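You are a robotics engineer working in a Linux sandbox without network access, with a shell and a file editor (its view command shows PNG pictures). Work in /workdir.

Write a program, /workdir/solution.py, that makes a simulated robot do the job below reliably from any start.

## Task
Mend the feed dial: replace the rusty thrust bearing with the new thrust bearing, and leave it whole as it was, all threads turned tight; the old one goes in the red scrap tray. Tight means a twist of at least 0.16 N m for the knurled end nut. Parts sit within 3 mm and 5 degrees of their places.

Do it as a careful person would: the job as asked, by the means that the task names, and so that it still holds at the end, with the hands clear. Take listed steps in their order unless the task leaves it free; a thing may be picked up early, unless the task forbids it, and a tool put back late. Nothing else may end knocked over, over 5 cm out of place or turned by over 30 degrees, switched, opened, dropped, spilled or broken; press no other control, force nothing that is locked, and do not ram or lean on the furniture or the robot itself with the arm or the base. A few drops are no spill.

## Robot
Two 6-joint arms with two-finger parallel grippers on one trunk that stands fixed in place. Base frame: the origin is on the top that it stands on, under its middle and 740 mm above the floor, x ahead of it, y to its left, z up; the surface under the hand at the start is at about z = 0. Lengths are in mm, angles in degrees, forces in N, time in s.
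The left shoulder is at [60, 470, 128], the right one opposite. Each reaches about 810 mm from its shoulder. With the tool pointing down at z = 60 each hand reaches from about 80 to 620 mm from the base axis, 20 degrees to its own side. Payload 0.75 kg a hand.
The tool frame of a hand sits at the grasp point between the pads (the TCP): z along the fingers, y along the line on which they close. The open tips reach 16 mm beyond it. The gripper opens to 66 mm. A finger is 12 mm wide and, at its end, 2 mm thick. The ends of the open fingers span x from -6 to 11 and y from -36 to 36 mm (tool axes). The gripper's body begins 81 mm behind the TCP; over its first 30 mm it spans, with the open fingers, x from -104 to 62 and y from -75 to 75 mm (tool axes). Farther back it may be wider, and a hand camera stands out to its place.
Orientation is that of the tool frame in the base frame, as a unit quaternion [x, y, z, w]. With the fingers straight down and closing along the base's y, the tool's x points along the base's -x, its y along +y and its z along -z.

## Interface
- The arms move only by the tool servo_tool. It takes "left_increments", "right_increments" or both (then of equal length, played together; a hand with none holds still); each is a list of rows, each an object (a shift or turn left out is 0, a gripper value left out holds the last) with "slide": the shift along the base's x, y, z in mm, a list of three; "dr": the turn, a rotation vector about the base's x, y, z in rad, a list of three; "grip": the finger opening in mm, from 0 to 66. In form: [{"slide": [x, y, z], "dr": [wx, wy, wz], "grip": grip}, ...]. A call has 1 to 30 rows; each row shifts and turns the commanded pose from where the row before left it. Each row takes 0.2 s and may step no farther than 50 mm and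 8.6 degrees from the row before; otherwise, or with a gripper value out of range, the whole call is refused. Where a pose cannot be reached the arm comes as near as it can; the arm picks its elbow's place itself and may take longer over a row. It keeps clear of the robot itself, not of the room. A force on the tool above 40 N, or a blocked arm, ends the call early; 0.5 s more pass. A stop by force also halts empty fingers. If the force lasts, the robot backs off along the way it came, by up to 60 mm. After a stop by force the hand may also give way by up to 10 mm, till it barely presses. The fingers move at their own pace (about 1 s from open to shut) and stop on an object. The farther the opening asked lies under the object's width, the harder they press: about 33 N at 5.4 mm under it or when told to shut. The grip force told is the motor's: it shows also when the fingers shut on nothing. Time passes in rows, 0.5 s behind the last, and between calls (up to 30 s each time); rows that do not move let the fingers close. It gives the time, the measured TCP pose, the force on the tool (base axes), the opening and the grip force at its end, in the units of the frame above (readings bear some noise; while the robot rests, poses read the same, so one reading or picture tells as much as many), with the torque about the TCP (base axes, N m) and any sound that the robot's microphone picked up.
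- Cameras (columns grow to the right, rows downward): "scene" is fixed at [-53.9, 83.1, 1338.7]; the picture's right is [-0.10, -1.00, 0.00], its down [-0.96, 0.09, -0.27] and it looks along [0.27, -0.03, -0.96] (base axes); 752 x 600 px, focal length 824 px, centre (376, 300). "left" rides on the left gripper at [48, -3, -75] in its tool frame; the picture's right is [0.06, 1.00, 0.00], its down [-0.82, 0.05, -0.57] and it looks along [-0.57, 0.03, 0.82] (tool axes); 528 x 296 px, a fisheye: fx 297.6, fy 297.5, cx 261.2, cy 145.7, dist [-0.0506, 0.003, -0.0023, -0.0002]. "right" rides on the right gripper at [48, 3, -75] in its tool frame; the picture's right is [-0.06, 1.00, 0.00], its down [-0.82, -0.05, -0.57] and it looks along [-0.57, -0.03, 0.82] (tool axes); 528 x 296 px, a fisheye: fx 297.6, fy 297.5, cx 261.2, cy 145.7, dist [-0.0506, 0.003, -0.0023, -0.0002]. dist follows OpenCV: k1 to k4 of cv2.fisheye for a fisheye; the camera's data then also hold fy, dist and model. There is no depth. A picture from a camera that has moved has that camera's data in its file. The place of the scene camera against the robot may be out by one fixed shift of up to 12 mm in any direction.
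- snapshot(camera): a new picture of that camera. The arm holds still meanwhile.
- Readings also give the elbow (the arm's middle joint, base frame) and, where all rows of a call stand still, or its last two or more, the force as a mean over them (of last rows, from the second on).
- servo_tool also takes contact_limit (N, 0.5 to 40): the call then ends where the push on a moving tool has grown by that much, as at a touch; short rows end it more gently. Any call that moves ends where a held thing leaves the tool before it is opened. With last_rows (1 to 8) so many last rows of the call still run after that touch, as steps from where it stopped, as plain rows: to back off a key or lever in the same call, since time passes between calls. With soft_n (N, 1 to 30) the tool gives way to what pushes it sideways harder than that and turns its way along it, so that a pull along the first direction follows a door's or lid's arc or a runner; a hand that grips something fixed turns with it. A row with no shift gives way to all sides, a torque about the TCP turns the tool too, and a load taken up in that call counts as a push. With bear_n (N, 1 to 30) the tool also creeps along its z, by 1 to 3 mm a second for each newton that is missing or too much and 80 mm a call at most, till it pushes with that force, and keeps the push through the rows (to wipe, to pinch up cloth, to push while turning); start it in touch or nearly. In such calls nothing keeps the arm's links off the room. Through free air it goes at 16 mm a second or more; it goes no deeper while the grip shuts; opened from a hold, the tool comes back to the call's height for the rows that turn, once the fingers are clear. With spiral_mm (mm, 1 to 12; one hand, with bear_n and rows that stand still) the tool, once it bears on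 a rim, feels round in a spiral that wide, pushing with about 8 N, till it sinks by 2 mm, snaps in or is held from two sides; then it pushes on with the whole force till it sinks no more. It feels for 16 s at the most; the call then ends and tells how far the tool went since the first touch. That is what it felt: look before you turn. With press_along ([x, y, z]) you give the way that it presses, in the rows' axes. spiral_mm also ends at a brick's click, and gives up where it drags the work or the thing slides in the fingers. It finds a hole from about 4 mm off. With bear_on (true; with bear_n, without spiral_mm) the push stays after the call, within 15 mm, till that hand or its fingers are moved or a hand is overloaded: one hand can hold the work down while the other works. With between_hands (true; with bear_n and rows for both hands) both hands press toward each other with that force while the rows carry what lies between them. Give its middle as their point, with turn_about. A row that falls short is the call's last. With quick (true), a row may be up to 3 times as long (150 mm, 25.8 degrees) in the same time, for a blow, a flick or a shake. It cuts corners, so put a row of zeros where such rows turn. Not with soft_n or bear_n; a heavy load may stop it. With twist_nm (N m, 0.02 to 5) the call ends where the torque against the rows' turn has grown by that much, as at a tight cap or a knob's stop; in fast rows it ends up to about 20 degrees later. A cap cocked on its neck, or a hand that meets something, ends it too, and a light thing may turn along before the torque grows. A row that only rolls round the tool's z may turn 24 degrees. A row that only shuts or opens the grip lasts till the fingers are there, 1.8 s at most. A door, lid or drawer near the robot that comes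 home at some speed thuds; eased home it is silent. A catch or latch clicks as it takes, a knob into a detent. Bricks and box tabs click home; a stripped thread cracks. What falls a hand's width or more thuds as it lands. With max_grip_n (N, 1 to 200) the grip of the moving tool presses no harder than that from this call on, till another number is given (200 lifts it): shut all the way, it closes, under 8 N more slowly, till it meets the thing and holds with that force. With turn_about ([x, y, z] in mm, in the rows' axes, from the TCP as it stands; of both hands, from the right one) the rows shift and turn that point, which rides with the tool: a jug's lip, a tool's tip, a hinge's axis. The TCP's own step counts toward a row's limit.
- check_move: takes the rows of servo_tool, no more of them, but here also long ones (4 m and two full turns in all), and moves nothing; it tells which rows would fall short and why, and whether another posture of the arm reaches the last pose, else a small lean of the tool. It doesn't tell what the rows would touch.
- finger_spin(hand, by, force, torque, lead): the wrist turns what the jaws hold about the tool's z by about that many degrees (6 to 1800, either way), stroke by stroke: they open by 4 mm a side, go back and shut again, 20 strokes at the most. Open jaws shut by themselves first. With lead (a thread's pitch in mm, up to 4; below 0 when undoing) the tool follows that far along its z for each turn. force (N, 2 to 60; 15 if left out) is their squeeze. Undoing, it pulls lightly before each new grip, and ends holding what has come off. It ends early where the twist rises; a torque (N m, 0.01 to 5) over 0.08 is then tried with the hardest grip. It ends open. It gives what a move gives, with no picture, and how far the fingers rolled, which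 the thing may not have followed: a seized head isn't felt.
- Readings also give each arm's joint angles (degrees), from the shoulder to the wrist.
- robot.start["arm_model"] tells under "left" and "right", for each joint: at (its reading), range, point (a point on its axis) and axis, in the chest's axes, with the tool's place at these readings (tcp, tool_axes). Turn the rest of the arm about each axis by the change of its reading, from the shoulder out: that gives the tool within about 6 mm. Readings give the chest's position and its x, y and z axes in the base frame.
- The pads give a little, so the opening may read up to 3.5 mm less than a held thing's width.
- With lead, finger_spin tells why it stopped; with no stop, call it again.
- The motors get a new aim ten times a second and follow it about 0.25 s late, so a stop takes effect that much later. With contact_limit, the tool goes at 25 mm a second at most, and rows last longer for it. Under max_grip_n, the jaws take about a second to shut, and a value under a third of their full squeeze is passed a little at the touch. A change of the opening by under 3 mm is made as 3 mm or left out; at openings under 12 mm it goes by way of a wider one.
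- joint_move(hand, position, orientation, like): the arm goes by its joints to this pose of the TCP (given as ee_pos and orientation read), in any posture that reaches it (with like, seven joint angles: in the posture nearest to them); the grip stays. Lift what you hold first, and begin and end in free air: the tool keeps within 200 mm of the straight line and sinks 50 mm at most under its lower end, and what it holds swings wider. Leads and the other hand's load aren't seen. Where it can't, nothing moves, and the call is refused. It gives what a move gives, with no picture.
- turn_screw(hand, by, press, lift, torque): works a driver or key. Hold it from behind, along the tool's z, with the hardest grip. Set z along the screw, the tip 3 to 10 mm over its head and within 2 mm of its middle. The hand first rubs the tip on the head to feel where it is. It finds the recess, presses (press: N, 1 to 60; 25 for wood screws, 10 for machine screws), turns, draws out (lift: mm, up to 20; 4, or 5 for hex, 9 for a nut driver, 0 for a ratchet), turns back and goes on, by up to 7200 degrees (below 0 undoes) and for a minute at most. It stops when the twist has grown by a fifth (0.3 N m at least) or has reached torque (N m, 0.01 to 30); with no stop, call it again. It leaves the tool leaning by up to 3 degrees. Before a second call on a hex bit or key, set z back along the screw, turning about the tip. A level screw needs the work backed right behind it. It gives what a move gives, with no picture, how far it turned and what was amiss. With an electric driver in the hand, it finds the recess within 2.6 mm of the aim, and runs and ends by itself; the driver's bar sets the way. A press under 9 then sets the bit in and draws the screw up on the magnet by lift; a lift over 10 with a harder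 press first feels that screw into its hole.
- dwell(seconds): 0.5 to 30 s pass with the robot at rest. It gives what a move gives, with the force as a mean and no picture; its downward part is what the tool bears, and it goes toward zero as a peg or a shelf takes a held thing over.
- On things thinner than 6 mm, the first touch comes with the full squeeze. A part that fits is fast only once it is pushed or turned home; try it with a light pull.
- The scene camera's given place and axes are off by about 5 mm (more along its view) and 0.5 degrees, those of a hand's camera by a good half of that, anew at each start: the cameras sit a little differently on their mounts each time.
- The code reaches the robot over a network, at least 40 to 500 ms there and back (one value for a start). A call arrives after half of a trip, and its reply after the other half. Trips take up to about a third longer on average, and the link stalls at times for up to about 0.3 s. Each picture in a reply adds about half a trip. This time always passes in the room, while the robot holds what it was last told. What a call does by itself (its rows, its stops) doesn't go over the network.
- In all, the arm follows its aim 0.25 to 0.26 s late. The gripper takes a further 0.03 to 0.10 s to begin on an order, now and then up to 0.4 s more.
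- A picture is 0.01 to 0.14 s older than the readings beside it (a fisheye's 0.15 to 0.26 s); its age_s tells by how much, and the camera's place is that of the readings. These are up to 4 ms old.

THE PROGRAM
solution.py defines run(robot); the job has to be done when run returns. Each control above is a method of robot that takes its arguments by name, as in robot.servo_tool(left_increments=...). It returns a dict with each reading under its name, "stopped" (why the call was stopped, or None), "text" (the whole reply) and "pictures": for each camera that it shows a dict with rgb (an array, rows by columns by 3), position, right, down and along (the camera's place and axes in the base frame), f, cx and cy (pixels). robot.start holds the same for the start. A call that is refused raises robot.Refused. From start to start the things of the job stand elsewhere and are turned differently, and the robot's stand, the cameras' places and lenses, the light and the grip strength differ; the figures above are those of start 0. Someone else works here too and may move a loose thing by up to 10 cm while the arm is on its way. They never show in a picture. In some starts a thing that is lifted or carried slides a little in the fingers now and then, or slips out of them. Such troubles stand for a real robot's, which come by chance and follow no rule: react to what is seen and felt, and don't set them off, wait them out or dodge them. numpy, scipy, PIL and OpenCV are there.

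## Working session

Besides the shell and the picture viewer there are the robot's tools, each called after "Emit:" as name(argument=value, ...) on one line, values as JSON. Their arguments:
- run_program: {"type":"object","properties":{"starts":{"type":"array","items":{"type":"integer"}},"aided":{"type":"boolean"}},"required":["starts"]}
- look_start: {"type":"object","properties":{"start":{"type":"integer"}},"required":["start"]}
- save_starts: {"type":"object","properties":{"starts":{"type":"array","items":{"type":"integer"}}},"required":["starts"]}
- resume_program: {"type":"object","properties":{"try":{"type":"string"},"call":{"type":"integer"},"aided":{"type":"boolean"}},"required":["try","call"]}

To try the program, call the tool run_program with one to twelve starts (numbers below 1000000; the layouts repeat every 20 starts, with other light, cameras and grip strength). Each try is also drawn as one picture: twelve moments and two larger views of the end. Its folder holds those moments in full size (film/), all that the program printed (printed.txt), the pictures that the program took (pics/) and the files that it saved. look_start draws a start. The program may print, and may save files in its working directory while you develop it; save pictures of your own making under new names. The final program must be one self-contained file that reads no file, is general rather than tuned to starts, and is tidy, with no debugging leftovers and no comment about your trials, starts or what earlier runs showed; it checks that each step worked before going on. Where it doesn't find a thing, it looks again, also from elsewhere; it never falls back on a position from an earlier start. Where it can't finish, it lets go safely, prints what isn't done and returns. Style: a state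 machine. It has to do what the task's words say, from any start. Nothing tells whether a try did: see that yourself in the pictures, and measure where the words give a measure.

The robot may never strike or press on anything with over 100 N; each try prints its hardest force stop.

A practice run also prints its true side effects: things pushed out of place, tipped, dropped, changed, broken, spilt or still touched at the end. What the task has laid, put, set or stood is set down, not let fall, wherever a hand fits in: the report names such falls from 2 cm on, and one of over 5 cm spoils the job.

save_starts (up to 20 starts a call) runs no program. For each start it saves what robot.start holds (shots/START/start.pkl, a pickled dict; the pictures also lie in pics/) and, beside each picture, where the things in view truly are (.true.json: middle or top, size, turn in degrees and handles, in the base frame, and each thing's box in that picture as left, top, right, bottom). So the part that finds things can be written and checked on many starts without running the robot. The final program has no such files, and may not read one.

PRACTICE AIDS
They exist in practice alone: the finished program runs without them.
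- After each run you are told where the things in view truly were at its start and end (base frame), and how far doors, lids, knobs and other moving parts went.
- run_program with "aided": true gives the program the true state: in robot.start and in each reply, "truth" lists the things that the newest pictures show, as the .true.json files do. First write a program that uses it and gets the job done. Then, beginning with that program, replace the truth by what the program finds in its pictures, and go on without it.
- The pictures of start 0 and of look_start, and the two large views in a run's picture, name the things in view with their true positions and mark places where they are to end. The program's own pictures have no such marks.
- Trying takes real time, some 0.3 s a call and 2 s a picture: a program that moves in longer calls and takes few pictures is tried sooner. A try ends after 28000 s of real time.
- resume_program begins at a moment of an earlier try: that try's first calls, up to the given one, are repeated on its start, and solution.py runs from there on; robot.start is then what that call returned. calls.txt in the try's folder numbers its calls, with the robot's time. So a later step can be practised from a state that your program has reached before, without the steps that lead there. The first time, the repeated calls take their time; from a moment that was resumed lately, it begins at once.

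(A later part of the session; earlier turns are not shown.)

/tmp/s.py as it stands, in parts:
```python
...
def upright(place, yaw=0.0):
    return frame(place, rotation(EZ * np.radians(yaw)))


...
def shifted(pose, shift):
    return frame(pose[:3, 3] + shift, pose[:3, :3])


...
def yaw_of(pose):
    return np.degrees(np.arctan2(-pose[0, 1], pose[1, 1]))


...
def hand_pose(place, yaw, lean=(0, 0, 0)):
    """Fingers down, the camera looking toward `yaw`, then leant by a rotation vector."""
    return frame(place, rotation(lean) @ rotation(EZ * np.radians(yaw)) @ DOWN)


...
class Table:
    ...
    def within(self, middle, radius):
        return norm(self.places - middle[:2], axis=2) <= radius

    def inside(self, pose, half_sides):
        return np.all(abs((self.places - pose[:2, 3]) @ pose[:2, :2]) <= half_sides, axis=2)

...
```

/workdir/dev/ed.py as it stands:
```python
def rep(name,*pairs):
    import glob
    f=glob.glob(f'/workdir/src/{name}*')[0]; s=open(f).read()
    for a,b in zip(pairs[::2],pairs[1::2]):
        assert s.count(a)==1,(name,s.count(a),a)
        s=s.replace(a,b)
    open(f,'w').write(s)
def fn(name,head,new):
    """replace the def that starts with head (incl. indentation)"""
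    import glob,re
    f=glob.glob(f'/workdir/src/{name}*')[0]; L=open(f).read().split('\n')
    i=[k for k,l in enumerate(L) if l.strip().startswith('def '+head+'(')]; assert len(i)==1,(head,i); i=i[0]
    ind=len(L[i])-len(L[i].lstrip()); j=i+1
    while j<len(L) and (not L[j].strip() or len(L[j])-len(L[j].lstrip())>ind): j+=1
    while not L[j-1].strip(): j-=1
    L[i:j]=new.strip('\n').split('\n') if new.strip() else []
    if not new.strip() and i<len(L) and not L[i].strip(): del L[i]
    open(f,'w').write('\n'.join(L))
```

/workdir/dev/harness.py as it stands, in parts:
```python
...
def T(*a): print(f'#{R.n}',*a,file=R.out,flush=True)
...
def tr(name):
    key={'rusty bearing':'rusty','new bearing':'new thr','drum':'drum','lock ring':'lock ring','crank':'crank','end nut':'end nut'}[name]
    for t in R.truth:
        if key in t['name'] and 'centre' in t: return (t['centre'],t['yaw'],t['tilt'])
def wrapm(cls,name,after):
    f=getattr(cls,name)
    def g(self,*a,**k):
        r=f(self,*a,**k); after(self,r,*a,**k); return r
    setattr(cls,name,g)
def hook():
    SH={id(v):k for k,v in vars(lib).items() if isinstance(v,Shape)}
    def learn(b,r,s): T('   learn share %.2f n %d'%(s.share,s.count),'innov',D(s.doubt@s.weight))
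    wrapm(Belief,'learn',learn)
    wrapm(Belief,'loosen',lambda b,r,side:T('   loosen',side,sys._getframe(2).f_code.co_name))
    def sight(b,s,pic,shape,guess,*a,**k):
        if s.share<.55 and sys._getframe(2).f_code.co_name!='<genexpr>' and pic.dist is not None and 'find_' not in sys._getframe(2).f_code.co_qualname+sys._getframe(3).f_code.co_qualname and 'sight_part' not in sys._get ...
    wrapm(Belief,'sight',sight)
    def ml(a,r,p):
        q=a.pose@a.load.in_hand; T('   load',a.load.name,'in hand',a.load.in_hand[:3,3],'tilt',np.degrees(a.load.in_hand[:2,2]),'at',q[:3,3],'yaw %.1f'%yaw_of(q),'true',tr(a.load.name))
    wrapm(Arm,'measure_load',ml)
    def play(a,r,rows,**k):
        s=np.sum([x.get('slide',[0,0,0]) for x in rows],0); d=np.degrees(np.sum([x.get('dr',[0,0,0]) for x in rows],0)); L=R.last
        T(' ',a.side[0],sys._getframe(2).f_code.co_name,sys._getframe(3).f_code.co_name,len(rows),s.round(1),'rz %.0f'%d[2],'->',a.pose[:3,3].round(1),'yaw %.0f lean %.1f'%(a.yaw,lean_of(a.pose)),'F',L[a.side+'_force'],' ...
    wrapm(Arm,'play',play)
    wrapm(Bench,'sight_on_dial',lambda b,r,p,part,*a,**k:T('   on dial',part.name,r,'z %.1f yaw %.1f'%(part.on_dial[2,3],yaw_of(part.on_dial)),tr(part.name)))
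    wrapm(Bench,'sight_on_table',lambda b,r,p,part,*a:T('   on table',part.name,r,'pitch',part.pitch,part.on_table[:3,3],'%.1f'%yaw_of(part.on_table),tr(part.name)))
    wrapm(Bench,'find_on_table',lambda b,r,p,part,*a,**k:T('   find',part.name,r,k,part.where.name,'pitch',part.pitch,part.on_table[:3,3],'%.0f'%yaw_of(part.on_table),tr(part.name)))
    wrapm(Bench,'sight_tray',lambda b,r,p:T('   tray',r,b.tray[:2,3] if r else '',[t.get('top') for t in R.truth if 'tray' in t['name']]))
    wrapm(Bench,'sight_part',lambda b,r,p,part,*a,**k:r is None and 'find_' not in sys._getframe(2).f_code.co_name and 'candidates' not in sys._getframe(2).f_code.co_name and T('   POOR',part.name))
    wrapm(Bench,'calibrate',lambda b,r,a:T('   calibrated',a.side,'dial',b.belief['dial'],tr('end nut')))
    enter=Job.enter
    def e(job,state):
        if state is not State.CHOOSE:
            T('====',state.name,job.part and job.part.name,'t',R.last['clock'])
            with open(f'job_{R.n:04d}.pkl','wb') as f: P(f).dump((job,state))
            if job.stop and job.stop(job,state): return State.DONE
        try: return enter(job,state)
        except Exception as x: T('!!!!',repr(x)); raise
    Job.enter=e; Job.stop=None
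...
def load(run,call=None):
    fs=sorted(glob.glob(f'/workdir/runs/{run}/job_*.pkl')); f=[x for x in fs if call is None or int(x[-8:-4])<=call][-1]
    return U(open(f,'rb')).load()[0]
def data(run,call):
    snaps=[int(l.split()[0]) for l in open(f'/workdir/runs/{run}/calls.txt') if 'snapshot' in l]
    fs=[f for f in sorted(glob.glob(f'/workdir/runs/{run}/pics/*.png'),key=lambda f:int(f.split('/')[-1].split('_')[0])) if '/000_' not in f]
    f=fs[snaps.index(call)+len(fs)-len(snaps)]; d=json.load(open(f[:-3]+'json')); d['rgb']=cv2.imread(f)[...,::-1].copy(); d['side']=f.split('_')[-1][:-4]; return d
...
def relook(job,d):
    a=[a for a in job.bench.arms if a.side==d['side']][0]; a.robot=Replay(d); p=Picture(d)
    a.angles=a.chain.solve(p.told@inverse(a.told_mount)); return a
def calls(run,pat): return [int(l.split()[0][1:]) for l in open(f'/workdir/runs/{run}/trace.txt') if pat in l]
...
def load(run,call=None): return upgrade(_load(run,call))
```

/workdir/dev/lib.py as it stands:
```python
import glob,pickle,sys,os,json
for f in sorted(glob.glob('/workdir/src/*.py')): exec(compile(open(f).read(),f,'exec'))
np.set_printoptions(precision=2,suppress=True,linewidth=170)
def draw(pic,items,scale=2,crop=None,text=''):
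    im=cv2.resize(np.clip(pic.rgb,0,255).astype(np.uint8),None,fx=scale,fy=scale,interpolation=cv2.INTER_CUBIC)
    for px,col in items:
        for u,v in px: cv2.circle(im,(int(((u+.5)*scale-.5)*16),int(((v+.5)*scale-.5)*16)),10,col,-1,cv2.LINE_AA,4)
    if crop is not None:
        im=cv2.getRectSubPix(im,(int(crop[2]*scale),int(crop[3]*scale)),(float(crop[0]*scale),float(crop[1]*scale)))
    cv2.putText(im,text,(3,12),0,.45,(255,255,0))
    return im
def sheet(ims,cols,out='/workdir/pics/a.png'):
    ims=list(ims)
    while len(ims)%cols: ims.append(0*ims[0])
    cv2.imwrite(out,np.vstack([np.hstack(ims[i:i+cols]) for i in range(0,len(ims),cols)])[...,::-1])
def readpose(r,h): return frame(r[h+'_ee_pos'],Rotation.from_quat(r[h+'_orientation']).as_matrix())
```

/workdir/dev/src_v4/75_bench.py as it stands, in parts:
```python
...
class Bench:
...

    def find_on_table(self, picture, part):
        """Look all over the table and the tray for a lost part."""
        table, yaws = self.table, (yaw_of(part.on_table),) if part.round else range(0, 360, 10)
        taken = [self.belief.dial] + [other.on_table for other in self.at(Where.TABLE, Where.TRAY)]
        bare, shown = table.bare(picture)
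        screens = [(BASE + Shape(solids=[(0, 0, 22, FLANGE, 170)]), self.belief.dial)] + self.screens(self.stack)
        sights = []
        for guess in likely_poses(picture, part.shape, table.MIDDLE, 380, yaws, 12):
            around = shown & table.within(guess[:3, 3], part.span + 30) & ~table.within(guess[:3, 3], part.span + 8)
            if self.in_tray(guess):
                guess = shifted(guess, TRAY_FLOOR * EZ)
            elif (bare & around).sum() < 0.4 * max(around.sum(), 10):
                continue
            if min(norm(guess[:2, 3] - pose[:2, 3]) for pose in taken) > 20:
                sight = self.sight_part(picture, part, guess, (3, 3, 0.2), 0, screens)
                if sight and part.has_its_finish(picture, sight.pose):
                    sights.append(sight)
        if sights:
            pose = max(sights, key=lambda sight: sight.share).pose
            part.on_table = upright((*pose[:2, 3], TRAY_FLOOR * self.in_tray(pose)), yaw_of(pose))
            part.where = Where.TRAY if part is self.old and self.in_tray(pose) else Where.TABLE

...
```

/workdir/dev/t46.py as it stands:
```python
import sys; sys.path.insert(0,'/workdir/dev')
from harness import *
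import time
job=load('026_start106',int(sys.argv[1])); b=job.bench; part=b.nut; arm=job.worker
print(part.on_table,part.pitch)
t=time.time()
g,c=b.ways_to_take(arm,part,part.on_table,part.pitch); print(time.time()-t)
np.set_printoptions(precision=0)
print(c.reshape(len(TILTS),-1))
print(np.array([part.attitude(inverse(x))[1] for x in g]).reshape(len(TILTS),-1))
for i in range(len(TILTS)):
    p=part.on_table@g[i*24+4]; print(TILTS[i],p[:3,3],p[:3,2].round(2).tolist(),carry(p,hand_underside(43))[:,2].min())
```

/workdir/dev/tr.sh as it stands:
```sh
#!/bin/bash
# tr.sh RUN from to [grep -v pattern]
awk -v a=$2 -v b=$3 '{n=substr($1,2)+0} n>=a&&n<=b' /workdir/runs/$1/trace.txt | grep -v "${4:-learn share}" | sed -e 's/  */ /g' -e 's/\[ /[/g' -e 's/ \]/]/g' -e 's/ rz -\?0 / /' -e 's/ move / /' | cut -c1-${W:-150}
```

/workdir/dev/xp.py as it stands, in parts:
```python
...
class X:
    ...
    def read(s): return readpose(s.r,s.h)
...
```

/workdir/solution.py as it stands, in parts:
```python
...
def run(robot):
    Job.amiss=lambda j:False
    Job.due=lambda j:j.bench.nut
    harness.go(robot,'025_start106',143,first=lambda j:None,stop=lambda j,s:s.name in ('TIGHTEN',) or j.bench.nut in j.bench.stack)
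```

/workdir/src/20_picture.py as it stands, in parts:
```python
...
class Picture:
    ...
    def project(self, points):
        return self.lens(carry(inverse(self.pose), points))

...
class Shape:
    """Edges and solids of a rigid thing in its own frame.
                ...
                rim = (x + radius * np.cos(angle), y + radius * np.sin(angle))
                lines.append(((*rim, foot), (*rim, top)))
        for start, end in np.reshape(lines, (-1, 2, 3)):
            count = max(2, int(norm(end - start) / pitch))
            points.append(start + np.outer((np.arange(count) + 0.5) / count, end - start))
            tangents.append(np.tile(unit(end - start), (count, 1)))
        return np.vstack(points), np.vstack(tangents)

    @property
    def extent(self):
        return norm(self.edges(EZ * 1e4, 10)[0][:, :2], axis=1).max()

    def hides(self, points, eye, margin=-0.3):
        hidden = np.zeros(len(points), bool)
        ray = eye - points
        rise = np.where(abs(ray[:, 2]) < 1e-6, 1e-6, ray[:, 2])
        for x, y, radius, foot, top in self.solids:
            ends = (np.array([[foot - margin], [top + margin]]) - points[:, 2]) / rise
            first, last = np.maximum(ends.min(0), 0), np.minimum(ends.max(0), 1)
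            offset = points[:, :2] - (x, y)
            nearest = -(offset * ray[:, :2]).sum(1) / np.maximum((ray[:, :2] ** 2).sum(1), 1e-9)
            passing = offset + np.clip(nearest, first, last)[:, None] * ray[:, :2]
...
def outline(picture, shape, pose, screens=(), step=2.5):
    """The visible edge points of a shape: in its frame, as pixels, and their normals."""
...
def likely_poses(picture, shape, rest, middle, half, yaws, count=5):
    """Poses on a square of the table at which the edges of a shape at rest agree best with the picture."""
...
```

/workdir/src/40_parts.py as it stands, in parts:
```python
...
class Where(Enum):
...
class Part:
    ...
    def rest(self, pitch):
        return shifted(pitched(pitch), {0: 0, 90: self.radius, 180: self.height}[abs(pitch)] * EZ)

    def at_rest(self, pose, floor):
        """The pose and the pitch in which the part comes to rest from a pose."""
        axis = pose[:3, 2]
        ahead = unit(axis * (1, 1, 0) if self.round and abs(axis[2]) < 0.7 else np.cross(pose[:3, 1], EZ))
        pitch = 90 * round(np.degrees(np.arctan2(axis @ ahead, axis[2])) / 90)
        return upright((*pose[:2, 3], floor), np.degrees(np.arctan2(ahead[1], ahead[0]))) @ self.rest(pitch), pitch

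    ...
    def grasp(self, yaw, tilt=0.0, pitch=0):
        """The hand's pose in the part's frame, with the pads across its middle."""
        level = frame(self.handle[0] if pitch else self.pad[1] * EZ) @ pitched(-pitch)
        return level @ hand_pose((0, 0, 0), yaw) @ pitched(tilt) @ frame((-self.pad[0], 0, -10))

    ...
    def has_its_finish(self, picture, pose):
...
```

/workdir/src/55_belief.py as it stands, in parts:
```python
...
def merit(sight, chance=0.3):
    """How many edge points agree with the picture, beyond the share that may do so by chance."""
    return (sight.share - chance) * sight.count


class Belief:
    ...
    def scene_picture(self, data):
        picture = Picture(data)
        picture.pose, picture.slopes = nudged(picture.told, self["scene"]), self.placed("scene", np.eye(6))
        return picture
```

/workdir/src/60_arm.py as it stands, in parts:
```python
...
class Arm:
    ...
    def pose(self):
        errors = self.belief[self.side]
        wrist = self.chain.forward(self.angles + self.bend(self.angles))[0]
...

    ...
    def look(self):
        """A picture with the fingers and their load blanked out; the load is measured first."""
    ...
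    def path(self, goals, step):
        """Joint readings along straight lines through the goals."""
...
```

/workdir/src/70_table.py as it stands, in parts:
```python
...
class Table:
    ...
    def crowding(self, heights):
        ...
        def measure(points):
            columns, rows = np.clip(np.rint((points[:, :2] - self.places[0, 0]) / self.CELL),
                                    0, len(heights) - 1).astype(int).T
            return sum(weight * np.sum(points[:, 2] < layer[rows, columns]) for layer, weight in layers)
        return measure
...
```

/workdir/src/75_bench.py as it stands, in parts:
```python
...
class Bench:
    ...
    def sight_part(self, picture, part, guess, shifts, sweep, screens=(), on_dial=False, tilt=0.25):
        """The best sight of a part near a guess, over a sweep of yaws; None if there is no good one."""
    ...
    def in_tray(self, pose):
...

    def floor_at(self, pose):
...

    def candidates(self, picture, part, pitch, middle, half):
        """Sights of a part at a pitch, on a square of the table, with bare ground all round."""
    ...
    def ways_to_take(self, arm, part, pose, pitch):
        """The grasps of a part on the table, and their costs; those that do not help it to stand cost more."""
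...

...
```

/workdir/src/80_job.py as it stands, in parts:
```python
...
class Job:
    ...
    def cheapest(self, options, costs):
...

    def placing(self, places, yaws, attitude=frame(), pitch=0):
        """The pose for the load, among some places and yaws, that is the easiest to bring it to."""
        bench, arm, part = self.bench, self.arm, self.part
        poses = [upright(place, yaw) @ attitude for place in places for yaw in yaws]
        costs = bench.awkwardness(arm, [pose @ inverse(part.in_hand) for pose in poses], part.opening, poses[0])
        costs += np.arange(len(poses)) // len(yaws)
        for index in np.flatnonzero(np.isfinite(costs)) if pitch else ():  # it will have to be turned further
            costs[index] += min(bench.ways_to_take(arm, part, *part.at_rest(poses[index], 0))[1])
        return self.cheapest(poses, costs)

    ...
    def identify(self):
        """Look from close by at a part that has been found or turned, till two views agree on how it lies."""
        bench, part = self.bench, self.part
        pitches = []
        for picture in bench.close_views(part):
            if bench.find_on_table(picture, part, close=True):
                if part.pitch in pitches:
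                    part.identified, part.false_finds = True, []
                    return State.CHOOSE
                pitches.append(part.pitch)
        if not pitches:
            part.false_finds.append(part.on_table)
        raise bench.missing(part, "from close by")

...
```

```bash
cd /workdir; cat > /tmp/e.py <<'E'
import sys; sys.path.insert(0,'/workdir/dev')
from ed import *
rep('40',"pitch = 90 * round(np.degrees(np.arctan2(axis @ ahead, axis[2])) / 90)","pitch = (0, 90, 180, -90)[round(np.degrees(np.arctan2(axis @ ahead, axis[2])) / 90) % 4]",
"level @ hand_pose((0, 0, 0), yaw) @","level @ hand_pose(0.06 * abs(tilt) * EZ, yaw) @")
rep('70',"np.sum(points[:, 2] < layer[rows, columns])","np.sum(np.maximum(points[:, 2], 0) < layer[rows, columns])")
E
python /tmp/e.py; python dev/t46.py 143; cat > /tmp/p.py <<'E'
import sys; sys.path.insert(0,'/workdir/dev')
from harness import *
import cProfile,pstats
job=load('026_start106',143); b=job.bench; part=b.nut; arm=job.worker
cProfile.run('b.ways_to_take(arm,part,part.on_table,part.pitch)','/tmp/prof'); pstats.Stats('/tmp/prof').sort_stats('cumtime').print_stats(18)
E
python /tmp/p.py | cut -c1-150
```

```text
[[   0.76    0.65   -0.    230.05]
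 [   0.65   -0.76   -0.   -222.77]
 [  -0.      0.     -1.     18.  ]
 [   0.      0.      0.      1.  ]] 180
0.9112834930419922
[[inf inf inf 60. 59. 59. 59. 59. 59. 58. 58. 58. 58. 58. 58. 58. 58. 58. 59. 59. 59. 59. 64. 60.]
 [inf inf inf 88. 88. 87. 87. 87. 87. 87. 87. 86. 86. 86. 86. 86. 87. 87. 87. 87. 87. 87. 88. 88.]
 [inf inf inf 85. 85. 84. 84. 84. 84. 84. 84. 83. 83. 83. 83. 83. 83. 84. 84. 84. 84. 84. 84. 85.]
 [74. inf 74. 74. 74. 73. 73. 73. 73. 73. 73. 72. 72. 72. 72. 72. 72. 73. 73. 73. 73. 73. 73. 74.]
 [85. inf 85. 85. 84. 84. 84. 84. 84. 84. 83. 83. 83. 83. 83. 83. 83. 84. 84. 84. 84. 84. 84. 85.]
 [88. inf 88. 88. 87. 87. 87. 87. 87. 87. 87. 86. 86. 86. 86. 86. 86. 87. 87. 87. 87. 87. 87. 88.]
 [56. inf 56. 56. 56. 56. 55. 55. 55. 55. 61. 66. 65. 66. 60. 55. 55. 55. 55. 55. 55. 56. 56. 56.]]
[[ 90  90  90  90  90  90  90  90  90  90  90  90  90  90  90  90  90  90  90  90  90  90  90  90]
 [180 180 180 180 180 180 180 180 180 180 180 180 180 180 180 180 180 180 180 180 180 180 180 180]
 [180 180 180 180 180 180 180 180 180 180 180 180 180 180 180 180 180 180 180 180 180 180 180 180]
 [180 180 180 180 180 180 180 180 180 180 180 180 180 180 180 180 180 180 180 180 180 180 180 180]
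 [180 180 180 180 180 180 180 180 180 180 180 180 180 180 180 180 180 180 180 180 180 180 180 180]
 [180 180 180 180 180 180 180 180 180 180 180 180 180 180 180 180 180 180 180 180 180 180 180 180]
 [ 90  90  90  90  90  90  90  90  90  90  90  90  90  90  90  90  90  90  90  90  90  90  90  90]]
-46 [ 229. -216.   18.] [0.13, -0.71, -0.69] 1.4128032148077274
-20 [ 230. -220.   19.] [0.06, -0.34, -0.94] 1.0992992433397326
-10 [ 230. -222.   19.] [0.03, -0.17, -0.98] 1.4408866027248521
0 [ 230. -224.   18.] [0.0, 0.0, -1.0] 2.0
10 [ 231. -225.   18.] [-0.03, 0.17, -0.98] 1.3366976961246948
20 [ 231. -227.   18.] [-0.06, 0.34, -0.94] 0.8940871573443339
34 [ 231. -229.   18.] [-0.1, 0.55, -0.83] 0.704069917597927
Sun Jan  3 10:29:59 2027    /tmp/prof

         1040699 function calls (1040691 primitive calls) in 1.300 seconds

   Ordered by: cumulative time
   List reduced from 180 to 18 due to restriction <18>

   ncalls  tottime  percall  cumtime  percall filename:lineno(function)
        1    0.000    0.000    1.300    1.300 {built-in method builtins.exec}
        1    0.000    0.000    1.300    1.300 <string>:1(<module>)
        1    0.001    0.001    1.300    1.300 /workdir/src/75_bench.py:266(ways_to_take)
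        1    0.002    0.002    1.256    1.256 /workdir/src/75_bench.py:259(awkwardness)
      323    0.039    0.000    0.987    0.003 /workdir/src/50_chain.py:63(solve)
     3969    0.178    0.000    0.580    0.000 /workdir/src/50_chain.py:32(forward)
      155    0.002    0.000    0.566    0.004 /workdir/src/60_arm.py:65(underside)
      168    0.000    0.000    0.533    0.003 /workdir/src/60_arm.py:62(reaches)
      168    0.003    0.000    0.527    0.003 /workdir/src/50_chain.py:81(reaches)
     1746    0.010    0.000    0.360    0.000 /workdir/src/50_chain.py:41(jacobian)
     2068    0.009    0.000    0.201    0.000 /workdir/src/10_math.py:49(gap)
    26287    0.017    0.000    0.185    0.000 /workdir/src/10_math.py:15(rotation)
     2068    0.042    0.000    0.160    0.000 /workdir/src/10_math.py:19(turn_of)
    26287    0.160    0.000    0.160    0.000 {Rodrigues}
    51083    0.050    0.000    0.151    0.000 /workdir/src/10_math.py:7(frame)
        1    0.000    0.000    0.105    0.105 /workdir/src/75_bench.py:245(relief)
```

```bash
cd /workdir; cat > /tmp/e.py <<'E'
import sys; sys.path.insert(0,'/workdir/dev')
from ed import *
rep('80','''        for index in np.flatnonzero(np.isfinite(costs)) if pitch else ():  # it will have to be turned further
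            costs[index] += min(bench.ways_to_take(arm, part, *part.at_rest(poses[index], 0))[1])
        return self.cheapest(poses, costs)''','''        if pitch:  # it will have to be taken up and turned further
            best = np.argsort(costs)[:24]
            poses = [poses[index] for index in best]
            costs = costs[best] + [min(bench.ways_to_take(arm, part, *part.at_rest(pose, 0))[1]) for pose in poses]
        return self.cheapest(poses, costs)''')
E
python /tmp/e.py; cat solution.py
```

```text
import sys; sys.path.insert(0,'/workdir/dev')
import harness
from harness import *
def run(robot):
    Job.amiss=lambda j:False
    Job.due=lambda j:j.bench.nut
    harness.go(robot,'025_start106',143,first=lambda j:None,stop=lambda j,s:s.name in ('TIGHTEN',) or j.bench.nut in j.bench.stack)
```

Emit:
resume_program(try="025_start106", call=143, aided=true)

```text
start 106: the program ran to its end; ended at 1417 s after 354 calls; force stops 0; side effects: none; picture: runs/027_start106/film.png
truly, at the start (base frame, mm): new thrust bearing middle [375.0, 41.0, 6.0], turned 158.0 degrees; graduated drum middle [370.0, -80.0, 93.0], turned -90.0 degrees; black lock ring middle [370.0, -80.0, 110.0], turned -90.0 degrees; ball crank middle [370.0, -86.0, 143.0], turned -90.0 degrees; knurled end nut middle [370.0, -80.0, 144.0], turned -90.0 degrees; red scrap tray top [214.0, 96.0, 4.0], turned -159.0 degrees; red scrap tray middle [214.0, 96.0, 13.0], turned 21.0 degrees; blue twist drill middle [300.0, 341.0, 30.0], turned -90.0 degrees; feed dial leaflet middle [626.0, -190.0, 133.0], turned -100.0 degrees; bronze reducing sleeve middle [438.0, 341.0, 30.0], turned -90.0 degrees; red bar stop middle [309.0, 397.0, 30.0], turned -90.0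 degrees
truly, at the end (base frame, mm): new thrust bearing middle [375.0, 41.0, 6.0], turned 158.0 degrees; graduated drum middle [370.0, -80.0, 93.0], turned -90.0 degrees; black lock ring middle [370.0, -80.0, 110.0], turned -90.0 degrees; ball crank middle [370.0, -86.0, 143.0], turned -90.0 degrees; knurled end nut middle [275.0, -169.0, 14.0], turned -151.0 degrees; red scrap tray top [214.0, 96.0, 4.0], turned -159.0 degrees; green countersink middle [309.0, 453.0, 30.0], turned -90.0 degrees; red bar stop middle [309.0, 397.0, 30.0], turned -90.0 degrees; yellow center drill middle [311.0, 509.0, 30.0], turned -90.0 degrees; blue twist drill middle [300.0, 341.0, 30.0], turned -90.0 degrees; tooling board middle [355.0, 425.0, 15.0], turned -90.0 degrees; bronze reducing sleeve middle [438.0, 453.0, 30.0], turned -90.0 degrees; bronze reducing sleeve middle [438.0, 397.0, 30.0], turned -90.0 degrees; bronze reducing sleeve middle [438.0, 509.0, 30.0], turned -90.0 degrees; bronze reducing sleeve middle [438.0, 341.0, 30.0], turned -90.0 degrees
IDENTIFY: the end nut is not seen from close by
IDENTIFY: the end nut is not seen from close by
IDENTIFY: the end nut is not seen from close by
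SEARCH: not found: end nut
IDENTIFY: the end nut is not seen from close by
SEARCH: not found: end nut
SEARCH: not found: end nut
SEARCH: not found: end nut
SEARCH: not found: end nut
IDENTIFY: the end nut is not seen from close by
Not done: the new bearing is not on the spindle; the end nut is not on the spindle; the rusty bearing is not in the tray; the nut is not known to be tight
calls 497 clock 1416.8 cpu 666
```

```bash
cd /workdir; W=190 dev/tr.sh 027_start106 143 200
```

```text
#143 ==== PICK_UP end nut t 239.3
#144 r grip pick_up 1 [0 0 0] -> [422.3 -129. 208.8] yaw 131 lean 0.2 F [17.2, 16.5, 7.8] tw -0.05 w 43.0 
#145 r travel 10 [-196.9 -62.5 0.8] rz -28 -> [222.3 -185.8 214.4] yaw 102 lean 35.3 F [4.0, 12.2, 1.5] tw -0.08 w 43.0 
#146 r travel 8 [2.2 -4. -162.9] rz -2 -> [220.7 -193.4 59.3] yaw 100 lean 34.2 F [0.7, 1.8, 5.0] tw 0.01 w 43.0 
#147 on table end nut True pitch 180 [237.05 -218.33 18.] -139.7 None
#148 r creep 6 [18.1 -3.5 -15.] -> [234.7 -201.8 44.5] yaw 100 lean 34.2 F [0.3, 2.4, 4.6] tw 0.14 w 43.0 
#149 r creep 3 [-1.5 2.1 -8.5] -> [234.7 -200.8 36.7] yaw 100 lean 34.3 F [-0.2, 0.5, 4.4] tw 0.08 w 43.0 
#150 r settle 2 [-1.4 0.7 -0.6] -> [233.9 -200.2 35.2] yaw 100 lean 33.9 F [1.2, 2.8, 3.2] tw 0.02 w 43.0 
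#151 on table end nut True pitch 180 [237.12 -218.52 18.] -139.7 None
#152 r creep 5 [3.8 -13.2 -14.8] -> [235.3 -210.7 21.3] yaw 101 lean 33.8 F [0.3, 1.8, 3.9] tw 0.10 w 43.0 
#153 r creep 1 [0.7 -1.7 -3.4] -> [236.8 -212.8 18.4] yaw 100 lean 33.8 F [0.9, 2.5, 3.9] tw 0.12 w 43.0 
#154 on table end nut True pitch 180 [237.13 -218.55 18.] -139.7 None
#155 r grip seize 1 [0 0 0] -> [236.8 -213.3 18.5] yaw 100 lean 33.8 F [0.7, 3.3, 3.8] tw 0.11 w 26.7 
#156 r pick_up 4 [0.6 3.4 38.8] -> [235.3 -215.6 46.5] yaw 100 lean 34.2 F [-0.3, 0.1, -7.7] tw -0.13 w 26.7 
#156 ==== PARK end nut t 257.1
#157 r travel 20 [37.4 41.5 148.4] rz 13 -> [277.9 -170.7 203.2] yaw 118 lean 46.9 F [1.1, 0.7, 3.7] tw -0.21 w 26.7 
#158 r travel 7 [-0.7 -2.3 -121.] rz 1 -> [276.4 -175.3 83.1] yaw 120 lean 46.3 F [2.2, -0.1, 3.9] tw -0.24 w 26.7 
#159 load end nut in hand [3.8 -0.09 3.13] tilt [-31.93 -0.02] at [276.65 -174.93 76.97] yaw -76.4 true ([271.0, -168.0, 76.0], -148.0, 100)
#160 r set_down 4 [-0.2 -0.2 -35.7] -> [274.4 -176.2 47.9] yaw 120 lean 46.1 F [1.7, 0.4, 4.5] tw -0.26 w 26.7 
#161 r creep 2 [0.1 0.2 -8.] -> [274.6 -176.4 39.8] yaw 120 lean 46.3 F [0.9, -0.2, 3.9] tw -0.25 w 26.7 
#162 r creep 2 [0.1 0.2 -8.] -> [276.6 -176.3 32.1] yaw 120 lean 45.8 F [2.8, -0.4, 4.3] tw -0.24 w 26.7 
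#163 r creep 2 [0.1 0.1 -8.] -> [276.2 -176.2 23.6] yaw 120 lean 46.2 F [2.3, 0.7, 4.3] tw -0.25 w 26.7 
#164 r creep 1 [2.8 1.6 -0.8] -> [275.7 -175.6 21.8] yaw 120 lean 46.3 F [-3.8, -2.9, 7.3] tw -0.03 w 26.7 
#165 r grip release 2 [-0.5 0.6 0.7] -> [275.1 -175.6 21.5] yaw 120 lean 46.2 F [-6.6, -2.6, 2.2] tw -0.07 w 37.8 
#166 r set_down 5 [-0.7 -1. 52.6] -> [275.2 -176.1 66.2] yaw 120 lean 46.1 F [-2.0, 0.0, -7.4] tw 0.22 w 37.8 
#166 ==== IDENTIFY end nut t 276.1
#167 r travel 20 [-24.6 -47.9 129.8] rz -54 -> [252.3 -217.6 204.6] yaw 62 lean 2.0 F [-5.1, -7.1, -6.2] tw 0.01 w 37.8 
#168 r travel 6 [-2.1 -2.8 -122.5] rz -2 -> [249.3 -219.9 87.6] yaw 60 lean 0.1 F [1.7, 2.1, 4.7] tw -0.08 w 37.8 
#169 r grip look_from 1 [0 0 0] -> [250. -220.5 87.1] yaw 59 lean 0.3 F [0.6, 1.1, 4.2] tw -0.05 w 65.8 
#170 find end nut False {'close': True} TABLE pitch 90 [275.96 -175.88 13.7] 120 ([275.0, -169.0, 14.0], -151.0, 90)
#171 r travel 10 [-22.7 26.7 121.3] rz -39 -> [229.2 -194.4 202.1] yaw 20 lean 0.5 F [-4.5, -7.8, -6.6] tw -0.06 w 65.8 
#172 r travel 6 [-1.3 0.6 -119.9] -> [226.1 -194. 88.1] yaw 20 lean 0.2 F [1.1, 1.3, 4.9] tw -0.08 w 65.8 
#173 find end nut False {'close': True} TABLE pitch 90 [275.96 -175.88 13.7] 120 ([275.0, -169.0, 14.0], -151.0, 90)
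#174 r travel 15 [58.1 -32.4 120.3] rz 80 -> [285.3 -225.2 202.4] yaw 100 lean 0.9 F [-5.8, -7.7, -5.0] tw 0.04 w 65.8 
#175 r travel 6 [-0.2 -1.8 -120.3] -> [284.9 -228.1 87.6] yaw 100 lean 0.2 F [1.2, 0.8, 5.4] tw 0.03 w 65.8 
#176 find end nut False {'close': True} TABLE pitch 90 [275.96 -175.88 13.7] 120 ([275.0, -169.0, 14.0], -151.0, 90)
#177 r travel 21 [-57.2 68.9 120.8] rz -120 -> [229.2 -158.6 204.2] yaw -20 lean 1.0 F [-5.1, -8.8, -5.1] tw -0.02 w 65.8 
#178 r travel 6 [-1.3 -0.3 -122.] -> [226.4 -157.7 88.1] yaw -20 lean 0.3 F [1.0, 0.7, 5.5] tw -0.00 w 65.8 
#179 find end nut False {'close': True} TABLE pitch 90 [275.96 -175.88 13.7] 120 ([275.0, -169.0, 14.0], -151.0, 90)
#179 !!!! Setback('the end nut is not seen from close by')
#179 ==== RECOVER end nut t 308.0
#180 r grip recover 1 [0 0 0] -> [226.5 -157.6 87.] yaw -20 lean 0.3 F [0.8, 1.6, 4.6] tw -0.02 w 65.8 
#181 r creep 3 [1. 1.9 22.5] -> [225.4 -158.8 97.4] yaw -20 lean 0.2 F [-0.5, 0.9, -6.7] tw -0.02 w 65.8 
#182 r creep 4 [0.7 0.7 12.1] -> [226. -157.7 109.1] yaw -20 lean 0.2 F [0.2, 2.6, -6.3] tw 0.04 w 65.8 
#183 r creep 3 [-0.1 -0.1 12.1] -> [227.6 -157.9 121.4] yaw -20 lean 0.5 F [0.3, 2.0, -6.7] tw -0.01 w 65.8 
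#184 r creep 4 [-0.7 0. 12.1] -> [227.2 -157.8 132.7] yaw -20 lean 0.5 F [0.6, 0.2, -6.7] tw 0.01 w 65.8 
#185 r creep 4 [-0.3 -0.1 12.1] -> [227.2 -156.6 145.4] yaw -20 lean 0.2 F [-0.4, 0.9, -6.5] tw -0.02 w 65.8 
#186 r creep 4 [-0.5 -0.7 12.1] -> [226.6 -158.1 157.4] yaw -20 lean 0.2 F [0.4, 0.9, -6.5] tw -0.02 w 65.8 
#187 r creep 3 [-0.1 -0.1 12.] -> [226.6 -156.5 169.] yaw -20 lean 0.3 F [0.3, 1.0, -6.9] tw -0.00 w 65.8 
#188 r creep 4 [-0.1 -0.7 12.] -> [226.6 -156.1 181.3] yaw -20 lean 0.3 F [-0.4, 1.0, -6.1] tw -0.00 w 65.8 
#189 r creep 2 [-0.1 -1.1 6.7] -> [226.2 -157.3 188.2] yaw -20 lean 0.4 F [-0.5, 0.1, -7.8] tw 0.05 w 65.8 
#189 ==== SEARCH end nut t 323.1
#190 r travel 11 [-0.7 -269.9 132.2] rz 60 -> [232.8 -430.6 326.5] yaw 40 lean 2.6 F [1.1, 0.2, -6.7] tw 0.07 w 65.8 
#191 r travel 1 [-2.7 0.8 -9.1] -> [230.2 -429.8 322.6] yaw 40 lean 0.3 F [6.2, 1.0, 7.5] tw -0.12 w 65.8 
#192 find end nut False {} LOST pitch 90 [275.96 -175.88 13.7] 120 ([275.0, -169.0, 14.0], -151.0, 90)
#193 r travel 10 [-73.6 239. -6.8] rz -5 -> [150.8 -188. 311.4] yaw 35 lean 2.1 F [-2.6, -7.7, -6.9] tw -0.06 w 65.8 
#194 r travel 1 [-2.4 -6.4 14.9] -> [150.2 -189.5 322.] yaw 35 lean 0.2 F [-0.5, 0.8, -5.0] tw 0.06 w 65.8 
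#195 find end nut False {} LOST pitch 90 [275.96 -175.88 13.7] 120 ([275.0, -169.0, 14.0], -151.0, 90)
#196 r travel 6 [16.2 -141. -4.5] rz -25 -> [169.9 -330.5 325.] yaw 10 lean 0.9 F [4.2, 4.7, 5.9] tw -0.00 w 65.8 
#197 r travel 1 [3.3 5.1 -8.9] -> [171. -329. 318.2] yaw 10 lean 0.7 F [0.6, 0.4, 4.4] tw -0.08 w 65.8 
#198 find end nut False {} LOST pitch 90 [275.96 -175.88 13.7] 120 ([275.0, -169.0, 14.0], -151.0, 90)
#199 r travel 14 [129. 31.5 4.4] rz 90 -> [298.6 -299.5 316.6] yaw 100 lean 0.9 F [-6.6, -4.7, -7.1] tw 0.01 w 65.8 
#200 r travel 1 [-2. -3.6 9.8] -> [299.2 -300.2 321.7] yaw 100 lean 0.3 F [0.4, 0.0, -4.9] tw -0.02 w 65.8 
```

```bash
cd /workdir; cat > dev/t47.py <<'E'
import sys; sys.path.insert(0,'/workdir/dev')
from harness import *
import time
run,c0,name=sys.argv[1],int(sys.argv[2]),sys.argv[3]
ims=[]
for c in map(int,sys.argv[4:]):
    job=load(run,c0); b=job.bench; part=getattr(b,name)
    d=data(run,c)
    if d['side']=='scene': p=b.belief.scene_picture(d)
    else: a=relook(job,d); a.width=66; a.load=None; p=a.look()
    G=b.GOOD; b.GOOD=0.1
    s=b.sight_part(p,part,part.on_table,(5,5,.2),10); b.GOOD=G
    print(c,'direct',s.pose[:3,3],'%.0f'%yaw_of(s.pose),'%.2f'%s.share,s.count,part.has_its_finish(p,s.pose))
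    items=[(outline(p,part.shape,s.pose)[1],(255,0,0))]
    for pitch in (0,*part.pitches):
        t=time.time(); ss=list(b.candidates(p,part,pitch,part.on_table[:3,3],75))
        print('  ',pitch,'%.1fs'%(time.time()-t),[(s.pose[:3,3].round(0).tolist(),round(yaw_of(s.pose)),round(s.share,2),s.count,round(merit(s,.5))) for s in ss])
    m=p.project(part.on_table[:3,3]); k=4 if name!='crank' else 2
    ims.append(draw(p,items,k,(*m,380/k,340/k),f'{run} {c}'))
sheet(ims,4)
E
python dev/t47.py 027_start106 166 nut 170 173 176 179 192 195 198
```

```text
170 direct [ 281.47 -178.91   13.69] 118 0.73 181 True
   0 0.9s []
   90 1.1s []
   180 0.5s []
173 direct [ 280.24 -179.35   13.68] 118 0.73 172 True
   0 0.5s []
   90 1.2s []
   180 0.6s []
176 direct [ 281.31 -179.18   13.68] 120 0.88 184 True
   0 0.8s []
   90 1.0s []
   180 0.5s []
179 direct [ 281.02 -178.02   13.7 ] 118 0.76 173 True
   0 0.5s []
   90 1.2s []
   180 0.5s []
192 direct [ 280.45 -177.19   13.7 ] 116 0.70 73 True
   0 1.0s [([278.0, -168.0, -0.0], 120, 0.58, 61, 5)]
   90 1.9s [([286.0, -166.0, 14.0], -157, 0.59, 73, 6), ([279.0, -169.0, 14.0], -142, 0.53, 73, 2)]
   180 1.1s [([280.0, -168.0, 18.0], 120, 0.52, 80, 2)]
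195 direct [ 282.   -177.47   13.7 ] 119 0.70 69 True
   0 0.4s [([279.0, -166.0, 0.0], 120, 0.54, 57, 2)]
   90 1.0s [([278.0, -181.0, 14.0], 112, 0.68, 70, 13)]
   180 0.4s []Traceback (most recent call last):
  File "/workdir/dev/t47.py", line 13, in <module>
    print(c,'direct',s.pose[:3,3],'%.0f'%yaw_of(s.pose),'%.2f'%s.share,s.count,part.has_its_finish(p,s.pose))
                     ^^^^^^
AttributeError: 'NoneType' object has no attribute 'pose'
```

```bash
cd /workdir; cat > /tmp/e.py <<'E'
import sys; sys.path.insert(0,'/workdir/dev')
from ed import *
fn('75','candidates','''
    def candidates(self, picture, part, pitch):
        """Sights of a part at a pitch, anywhere on the table, with bare ground all round."""
        table, dial = self.table, self.belief.dial
        taken = [dial] + [other.on_table for other in self.at(Where.TABLE, Where.TRAY)] + part.false_finds
        bare, shown = table.bare(picture)
        bare |= table.inside(dial, PLATE_SIDES / 2)
        yaws = (yaw_of(part.on_table),) if part.round and abs(pitch) != 90 else range(0, 360, 10)
        for guess in likely_poses(picture, part.shape, part.rest(pitch), Table.MIDDLE, 380, yaws, 12):
            around = shown & table.within(guess[:3, 3], part.span + 30) & ~table.within(guess[:3, 3], part.span + 8)
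            clear = self.in_tray(guess) or (bare & around).sum() >= 0.4 * max(around.sum(), 10)
            if clear and min(norm(guess[:2, 3] - pose[:2, 3]) for pose in taken) > 20:
                yield self.sight_at_rest(picture, part, guess, 3, 0)

    def sight_at_rest(self, picture, part, guess, off, sweep):
        screens = [(BASE + Shape(solids=[(0, 0, 22, FLANGE, SPINDLE_TOP)]), self.belief.dial)]
        sight = self.sight_part(picture, part, shifted(guess, self.floor_at(guess) * EZ), (off, off, 0.2), sweep,
                                screens + self.screens(self.stack))
        return sight if sight and part.has_its_finish(picture, sight.pose) else None

    def settle_on(self, part, sights, key):
        """Take a part to lie as the best of some sights shows it; False if there is none."""
        best = max(filter(None, sights), key=key, default=None)
        if best:
            part.lay(best.pose, self.floor_at(best.pose))
            part.where = Where.TRAY if part is self.old and self.in_tray(best.pose) else Where.TABLE
            part.identified = False
        return best is not None
''')
fn('75','find_on_table','''
    def find_on_table(self, picture, part):
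        """Look for a part all over the table; one that has been in the hand may have toppled."""
        return any(self.settle_on(part, self.candidates(picture, part, pitch), lambda sight: sight.share)
                   for pitch in (0, *part.pitches * (part.in_hand is not None)))

    def find_close(self, picture, part):
        """Make out from close by which way up a part lies."""
        place = upright((*part.on_table[:2, 3], 0), yaw_of(part.on_table))
        sights = [self.sight_at_rest(picture, part, place @ part.rest(pitch), 10, 180) for pitch in (0, *part.pitches)]
        return self.settle_on(part, sights, lambda sight: merit(sight, 0.5))
''')
rep('80',"bench.find_on_table(picture, part, close=True)","bench.find_close(picture, part)")
s=open('/workdir/dev/harness.py').read()
s=s.replace("    wrapm(Bench,'sight_tray'","    wrapm(Bench,'find_close',lambda b,r,p,part:T('   close',part.name,r,part.where.name,'pitch',part.pitch,part.on_table[:3,3],'%.0f'%yaw_of(part.on_table),tr(part.name)))\n    wrapm(Bench,'sight_tray'")
s=s.replace("'candidates' not in sys._getframe(2).f_code.co_name","'at_rest' not in sys._getframe(2).f_code.co_name")
open('/workdir/dev/harness.py','w').write(s)
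E
python /tmp/e.py; cat > dev/t47.py <<'E'
import sys; sys.path.insert(0,'/workdir/dev')
from harness import *
import time
ims=[]
def test(run,c0,name,*cs):
  snaps=[int(l.split()[0]) for l in open(f'/workdir/runs/{run}/calls.txt') if 'snapshot' in l]
  for c in cs:
    c=min(s for s in snaps if s>=c)
    job=load(run,c0); b=job.bench; part=getattr(b,name)
    d=data(run,c)
    if d['side']=='scene': p=b.belief.scene_picture(d)
    else: a=relook(job,d); a.width=66; a.load=None; p=a.look()
    place=upright((*part.on_table[:2,3],0),yaw_of(part.on_table)); t=time.time(); out=[]
    for pitch in (0,*part.pitches):
        s=b.sight_at_rest(p,part,place@part.rest(pitch),10,180)
        if s: out.append((round(merit(s,.5)),pitch,s.pose[:2,3].round(0).tolist(),round(yaw_of(s.pose)),round(s.share,2),s.count))
    print(run,c,name,'%.1fs'%(time.time()-t),sorted(out)[::-1],flush=True)
    b.find_close(p,part)
    m=p.project(part.on_table[:3,3]); k=4 if name!='crank' else 2
    ims.append(draw(p,[(outline(p,part.shape,part.on_table)[1],(255,0,0))],k,(*m,380/k,340/k),f'{run} {c}'))
if len(sys.argv)>1: test(sys.argv[1],int(sys.argv[2]),sys.argv[3],*map(int,sys.argv[4:]))
else:
    test('027_start106',166,'nut',170,173,176,179)
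    test('025_start106',127,'nut',131,134)
    test('022_start107',511,'nut',515); test('022_start107',466,'crank',470); test('022_start107',422,'ring',426); test('022_start107',373,'drum',377); test('022_start107',321,'new',325)
sheet(ims,4)
E
python dev/t47.py
```

```text
027_start106 170 nut 9.4s [(42, 90, [282.0, -179.0], 119, 0.73, 181)]
027_start106 173 nut 9.7s [(41, 90, [277.0, -181.0], 117, 0.74, 172)]
027_start106 176 nut 8.5s [(70, 90, [282.0, -179.0], 120, 0.88, 184)]
027_start106 179 nut 8.6s [(45, 90, [281.0, -178.0], 118, 0.76, 173)]
025_start106 131 nut 9.4s [(62, 180, [240.0, -218.0], -140, 0.8, 207), (37, 0, [239.0, -219.0], -140, 0.77, 139)]
025_start106 134 nut 9.5s [(59, 180, [239.0, -217.0], -140, 0.8, 200), (37, 0, [237.0, -218.0], -140, 0.78, 135)]
022_start107 515 nut 11.0s [(54, 0, [266.0, -204.0], -20, 0.78, 189), (19, 180, [264.0, -204.0], -20, 0.56, 304)]
022_start107 470 crank 34.4s [(54, 0, [377.0, -257.0], -59, 0.7, 274)]
022_start107 426 ring 10.8s [(68, 0, [199.0, -206.0], 80, 0.76, 257)]
022_start107 377 drum 12.0s [(112, 0, [90.0, -169.0], 20, 0.84, 325)]
022_start107 327 new 7.7s [(79, 0, [179.0, -138.0], 0, 0.85, 226)]
```

```bash
cd /workdir; cat > /tmp/e.py <<'E'
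import sys; sys.path.insert(0,'/workdir/dev')
from ed import *
rep('75','''        """Look for a part all over the table; one that has been in the hand may have toppled."""
''','''        """Look for a part all over the table."""
''',"for pitch in (0, *part.pitches * (part.in_hand is not None)))","for pitch in part.possible_pitches)",
"        sights = [self.sight_at_rest(picture, part, place @ part.rest(pitch), 10, 180) for pitch in (0, *part.pitches)]",
"        sights = [self.sight_at_rest(picture, part, place @ part.rest(pitch), 10, 180)\n                  for pitch in part.possible_pitches]")
rep('40','''    @property
    def width(self):''','''    @property
    def possible_pitches(self):
        return (0,) if self.in_hand is None else (0, *self.pitches)

    @property
    def width(self):''')
E
python /tmp/e.py; cat > dev/t48.py <<'E'
import sys; sys.path.insert(0,'/workdir/dev')
from harness import *
import time
run,c0,name=sys.argv[1],int(sys.argv[2]),sys.argv[3]
for c in map(int,sys.argv[4:]):
    job=load(run,c0); b=job.bench; part=getattr(b,name); part.false_finds=[]; part.where=Where.LOST
    d=data(run,c)
    if d['side']=='scene': p=b.belief.scene_picture(d)
    else: a=relook(job,d); a.width=66; a.load=None; p=a.look()
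    for pitch in part.possible_pitches:
        t=time.time(); ss=list(b.candidates(p,part,pitch))
        print(c,d['side'],pitch,'%.1fs'%(time.time()-t),len(ss),[(s.pose[:3,3].round(0).tolist(),round(yaw_of(s.pose)),round(s.share,2),s.count) for s in ss if s])
E
python dev/t48.py 027_start106 166 nut 192 195 198; grep -n "find end" runs/027_start106/trace.txt | cut -c1-150 | sed -n 5,40p
```

```text
192 scene 0 0.8s 5 [([279.0, -168.0, -0.0], 120, 0.58, 61)]
192 scene 90 8.7s 9 []
192 scene 180 1.3s 6 [([281.0, -169.0, 18.0], 120, 0.51, 79)]
195 right 0 0.6s 5 [([279.0, -166.0, 0.0], 120, 0.54, 57)]
195 right 90 8.4s 8 []
195 right 180 0.9s 6 []
198 right 0 0.3s 0 []
198 right 90 7.8s 2 []
198 right 180 0.5s 1 []
58:#192    find end nut False {} LOST pitch 90 [ 275.96 -175.88   13.7 ] 120 ([275.0, -169.0, 14.0], -151.0, 90)
61:#195    find end nut False {} LOST pitch 90 [ 275.96 -175.88   13.7 ] 120 ([275.0, -169.0, 14.0], -151.0, 90)
64:#198    find end nut False {} LOST pitch 90 [ 275.96 -175.88   13.7 ] 120 ([275.0, -169.0, 14.0], -151.0, 90)
67:#201    find end nut False {} LOST pitch 90 [ 275.96 -175.88   13.7 ] 120 ([275.0, -169.0, 14.0], -151.0, 90)
70:#204    find end nut False {} LOST pitch 90 [ 275.96 -175.88   13.7 ] 120 ([275.0, -169.0, 14.0], -151.0, 90)
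75:#209    find end nut True {} TABLE pitch 0 [ 288.53 -141.09    0.  ] 120 ([275.0, -169.0, 14.0], -151.0, 90)
81:#214    find end nut False {'close': True} TABLE pitch 0 [ 288.53 -141.09    0.  ] 120 ([275.0, -169.0, 14.0], -151.0, 90)
84:#217    find end nut False {'close': True} TABLE pitch 0 [ 288.53 -141.09    0.  ] 120 ([275.0, -169.0, 14.0], -151.0, 90)
87:#220    find end nut False {'close': True} TABLE pitch 0 [ 288.53 -141.09    0.  ] 120 ([275.0, -169.0, 14.0], -151.0, 90)
90:#223    find end nut False {'close': True} TABLE pitch 0 [ 288.53 -141.09    0.  ] 120 ([275.0, -169.0, 14.0], -151.0, 90)
102:#232    find end nut False {} LOST pitch 0 [ 288.53 -141.09    0.  ] 120 ([275.0, -169.0, 14.0], -151.0, 90)
105:#235    find end nut False {} LOST pitch 0 [ 288.53 -141.09    0.  ] 120 ([275.0, -169.0, 14.0], -151.0, 90)
108:#238    find end nut False {} LOST pitch 0 [ 288.53 -141.09    0.  ] 120 ([275.0, -169.0, 14.0], -151.0, 90)
111:#241    find end nut False {} LOST pitch 0 [ 288.53 -141.09    0.  ] 120 ([275.0, -169.0, 14.0], -151.0, 90)
114:#244    find end nut False {} LOST pitch 0 [ 288.53 -141.09    0.  ] 120 ([275.0, -169.0, 14.0], -151.0, 90)
119:#249    find end nut False {} LOST pitch 0 [ 288.53 -141.09    0.  ] 120 ([275.0, -169.0, 14.0], -151.0, 90)
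122:#252    find end nut True {} TABLE pitch 90 [453.65 325.63  13.7 ] 88 ([275.0, -169.0, 14.0], -151.0, 90)
142:#264    find end nut False {'close': True} TABLE pitch 90 [453.65 325.63  13.7 ] 88 ([275.0, -169.0, 14.0], -151.0, 90)
145:#267    find end nut False {'close': True} TABLE pitch 90 [453.65 325.63  13.7 ] 88 ([275.0, -169.0, 14.0], -151.0, 90)
148:#270    find end nut False {'close': True} TABLE pitch 90 [453.65 325.63  13.7 ] 88 ([275.0, -169.0, 14.0], -151.0, 90)
151:#274    find end nut False {'close': True} TABLE pitch 90 [453.65 325.63  13.7 ] 88 ([275.0, -169.0, 14.0], -151.0, 90)
163:#283    find end nut False {} LOST pitch 90 [453.65 325.63  13.7 ] 88 ([275.0, -169.0, 14.0], -151.0, 90)
166:#286    find end nut False {} LOST pitch 90 [453.65 325.63  13.7 ] 88 ([275.0, -169.0, 14.0], -151.0, 90)
169:#289    find end nut False {} LOST pitch 90 [453.65 325.63  13.7 ] 88 ([275.0, -169.0, 14.0], -151.0, 90)
172:#292    find end nut False {} LOST pitch 90 [453.65 325.63  13.7 ] 88 ([275.0, -169.0, 14.0], -151.0, 90)
175:#295    find end nut False {} LOST pitch 90 [453.65 325.63  13.7 ] 88 ([275.0, -169.0, 14.0], -151.0, 90)
180:#300    find end nut False {} LOST pitch 90 [453.65 325.63  13.7 ] 88 ([275.0, -169.0, 14.0], -151.0, 90)
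183:#303    find end nut False {} LOST pitch 90 [453.65 325.63  13.7 ] 88 ([275.0, -169.0, 14.0], -151.0, 90)
186:#306    find end nut False {} LOST pitch 90 [453.65 325.63  13.7 ] 88 ([275.0, -169.0, 14.0], -151.0, 90)
189:#309    find end nut False {} LOST pitch 90 [453.65 325.63  13.7 ] 88 ([275.0, -169.0, 14.0], -151.0, 90)
195:#312    find end nut False {} LOST pitch 90 [453.65 325.63  13.7 ] 88 ([275.0, -169.0, 14.0], -151.0, 90)
198:#315    find end nut False {} LOST pitch 90 [453.65 325.63  13.7 ] 88 ([275.0, -169.0, 14.0], -151.0, 90)
201:#318    find end nut False {} LOST pitch 90 [453.65 325.63  13.7 ] 88 ([275.0, -169.0, 14.0], -151.0, 90)
204:#321    find end nut False {} LOST pitch 90 [453.65 325.63  13.7 ] 88 ([275.0, -169.0, 14.0], -151.0, 90)
207:#324    find end nut True {} TABLE pitch 180 [ 272.72 -158.36   18.  ] 88 ([275.0, -169.0, 14.0], -151.0, 90)
213:#329    find end nut False {'close': True} TABLE pitch 180 [ 272.72 -158.36   18.  ] 88 ([275.0, -169.0, 14.0], -151.0, 90)
```

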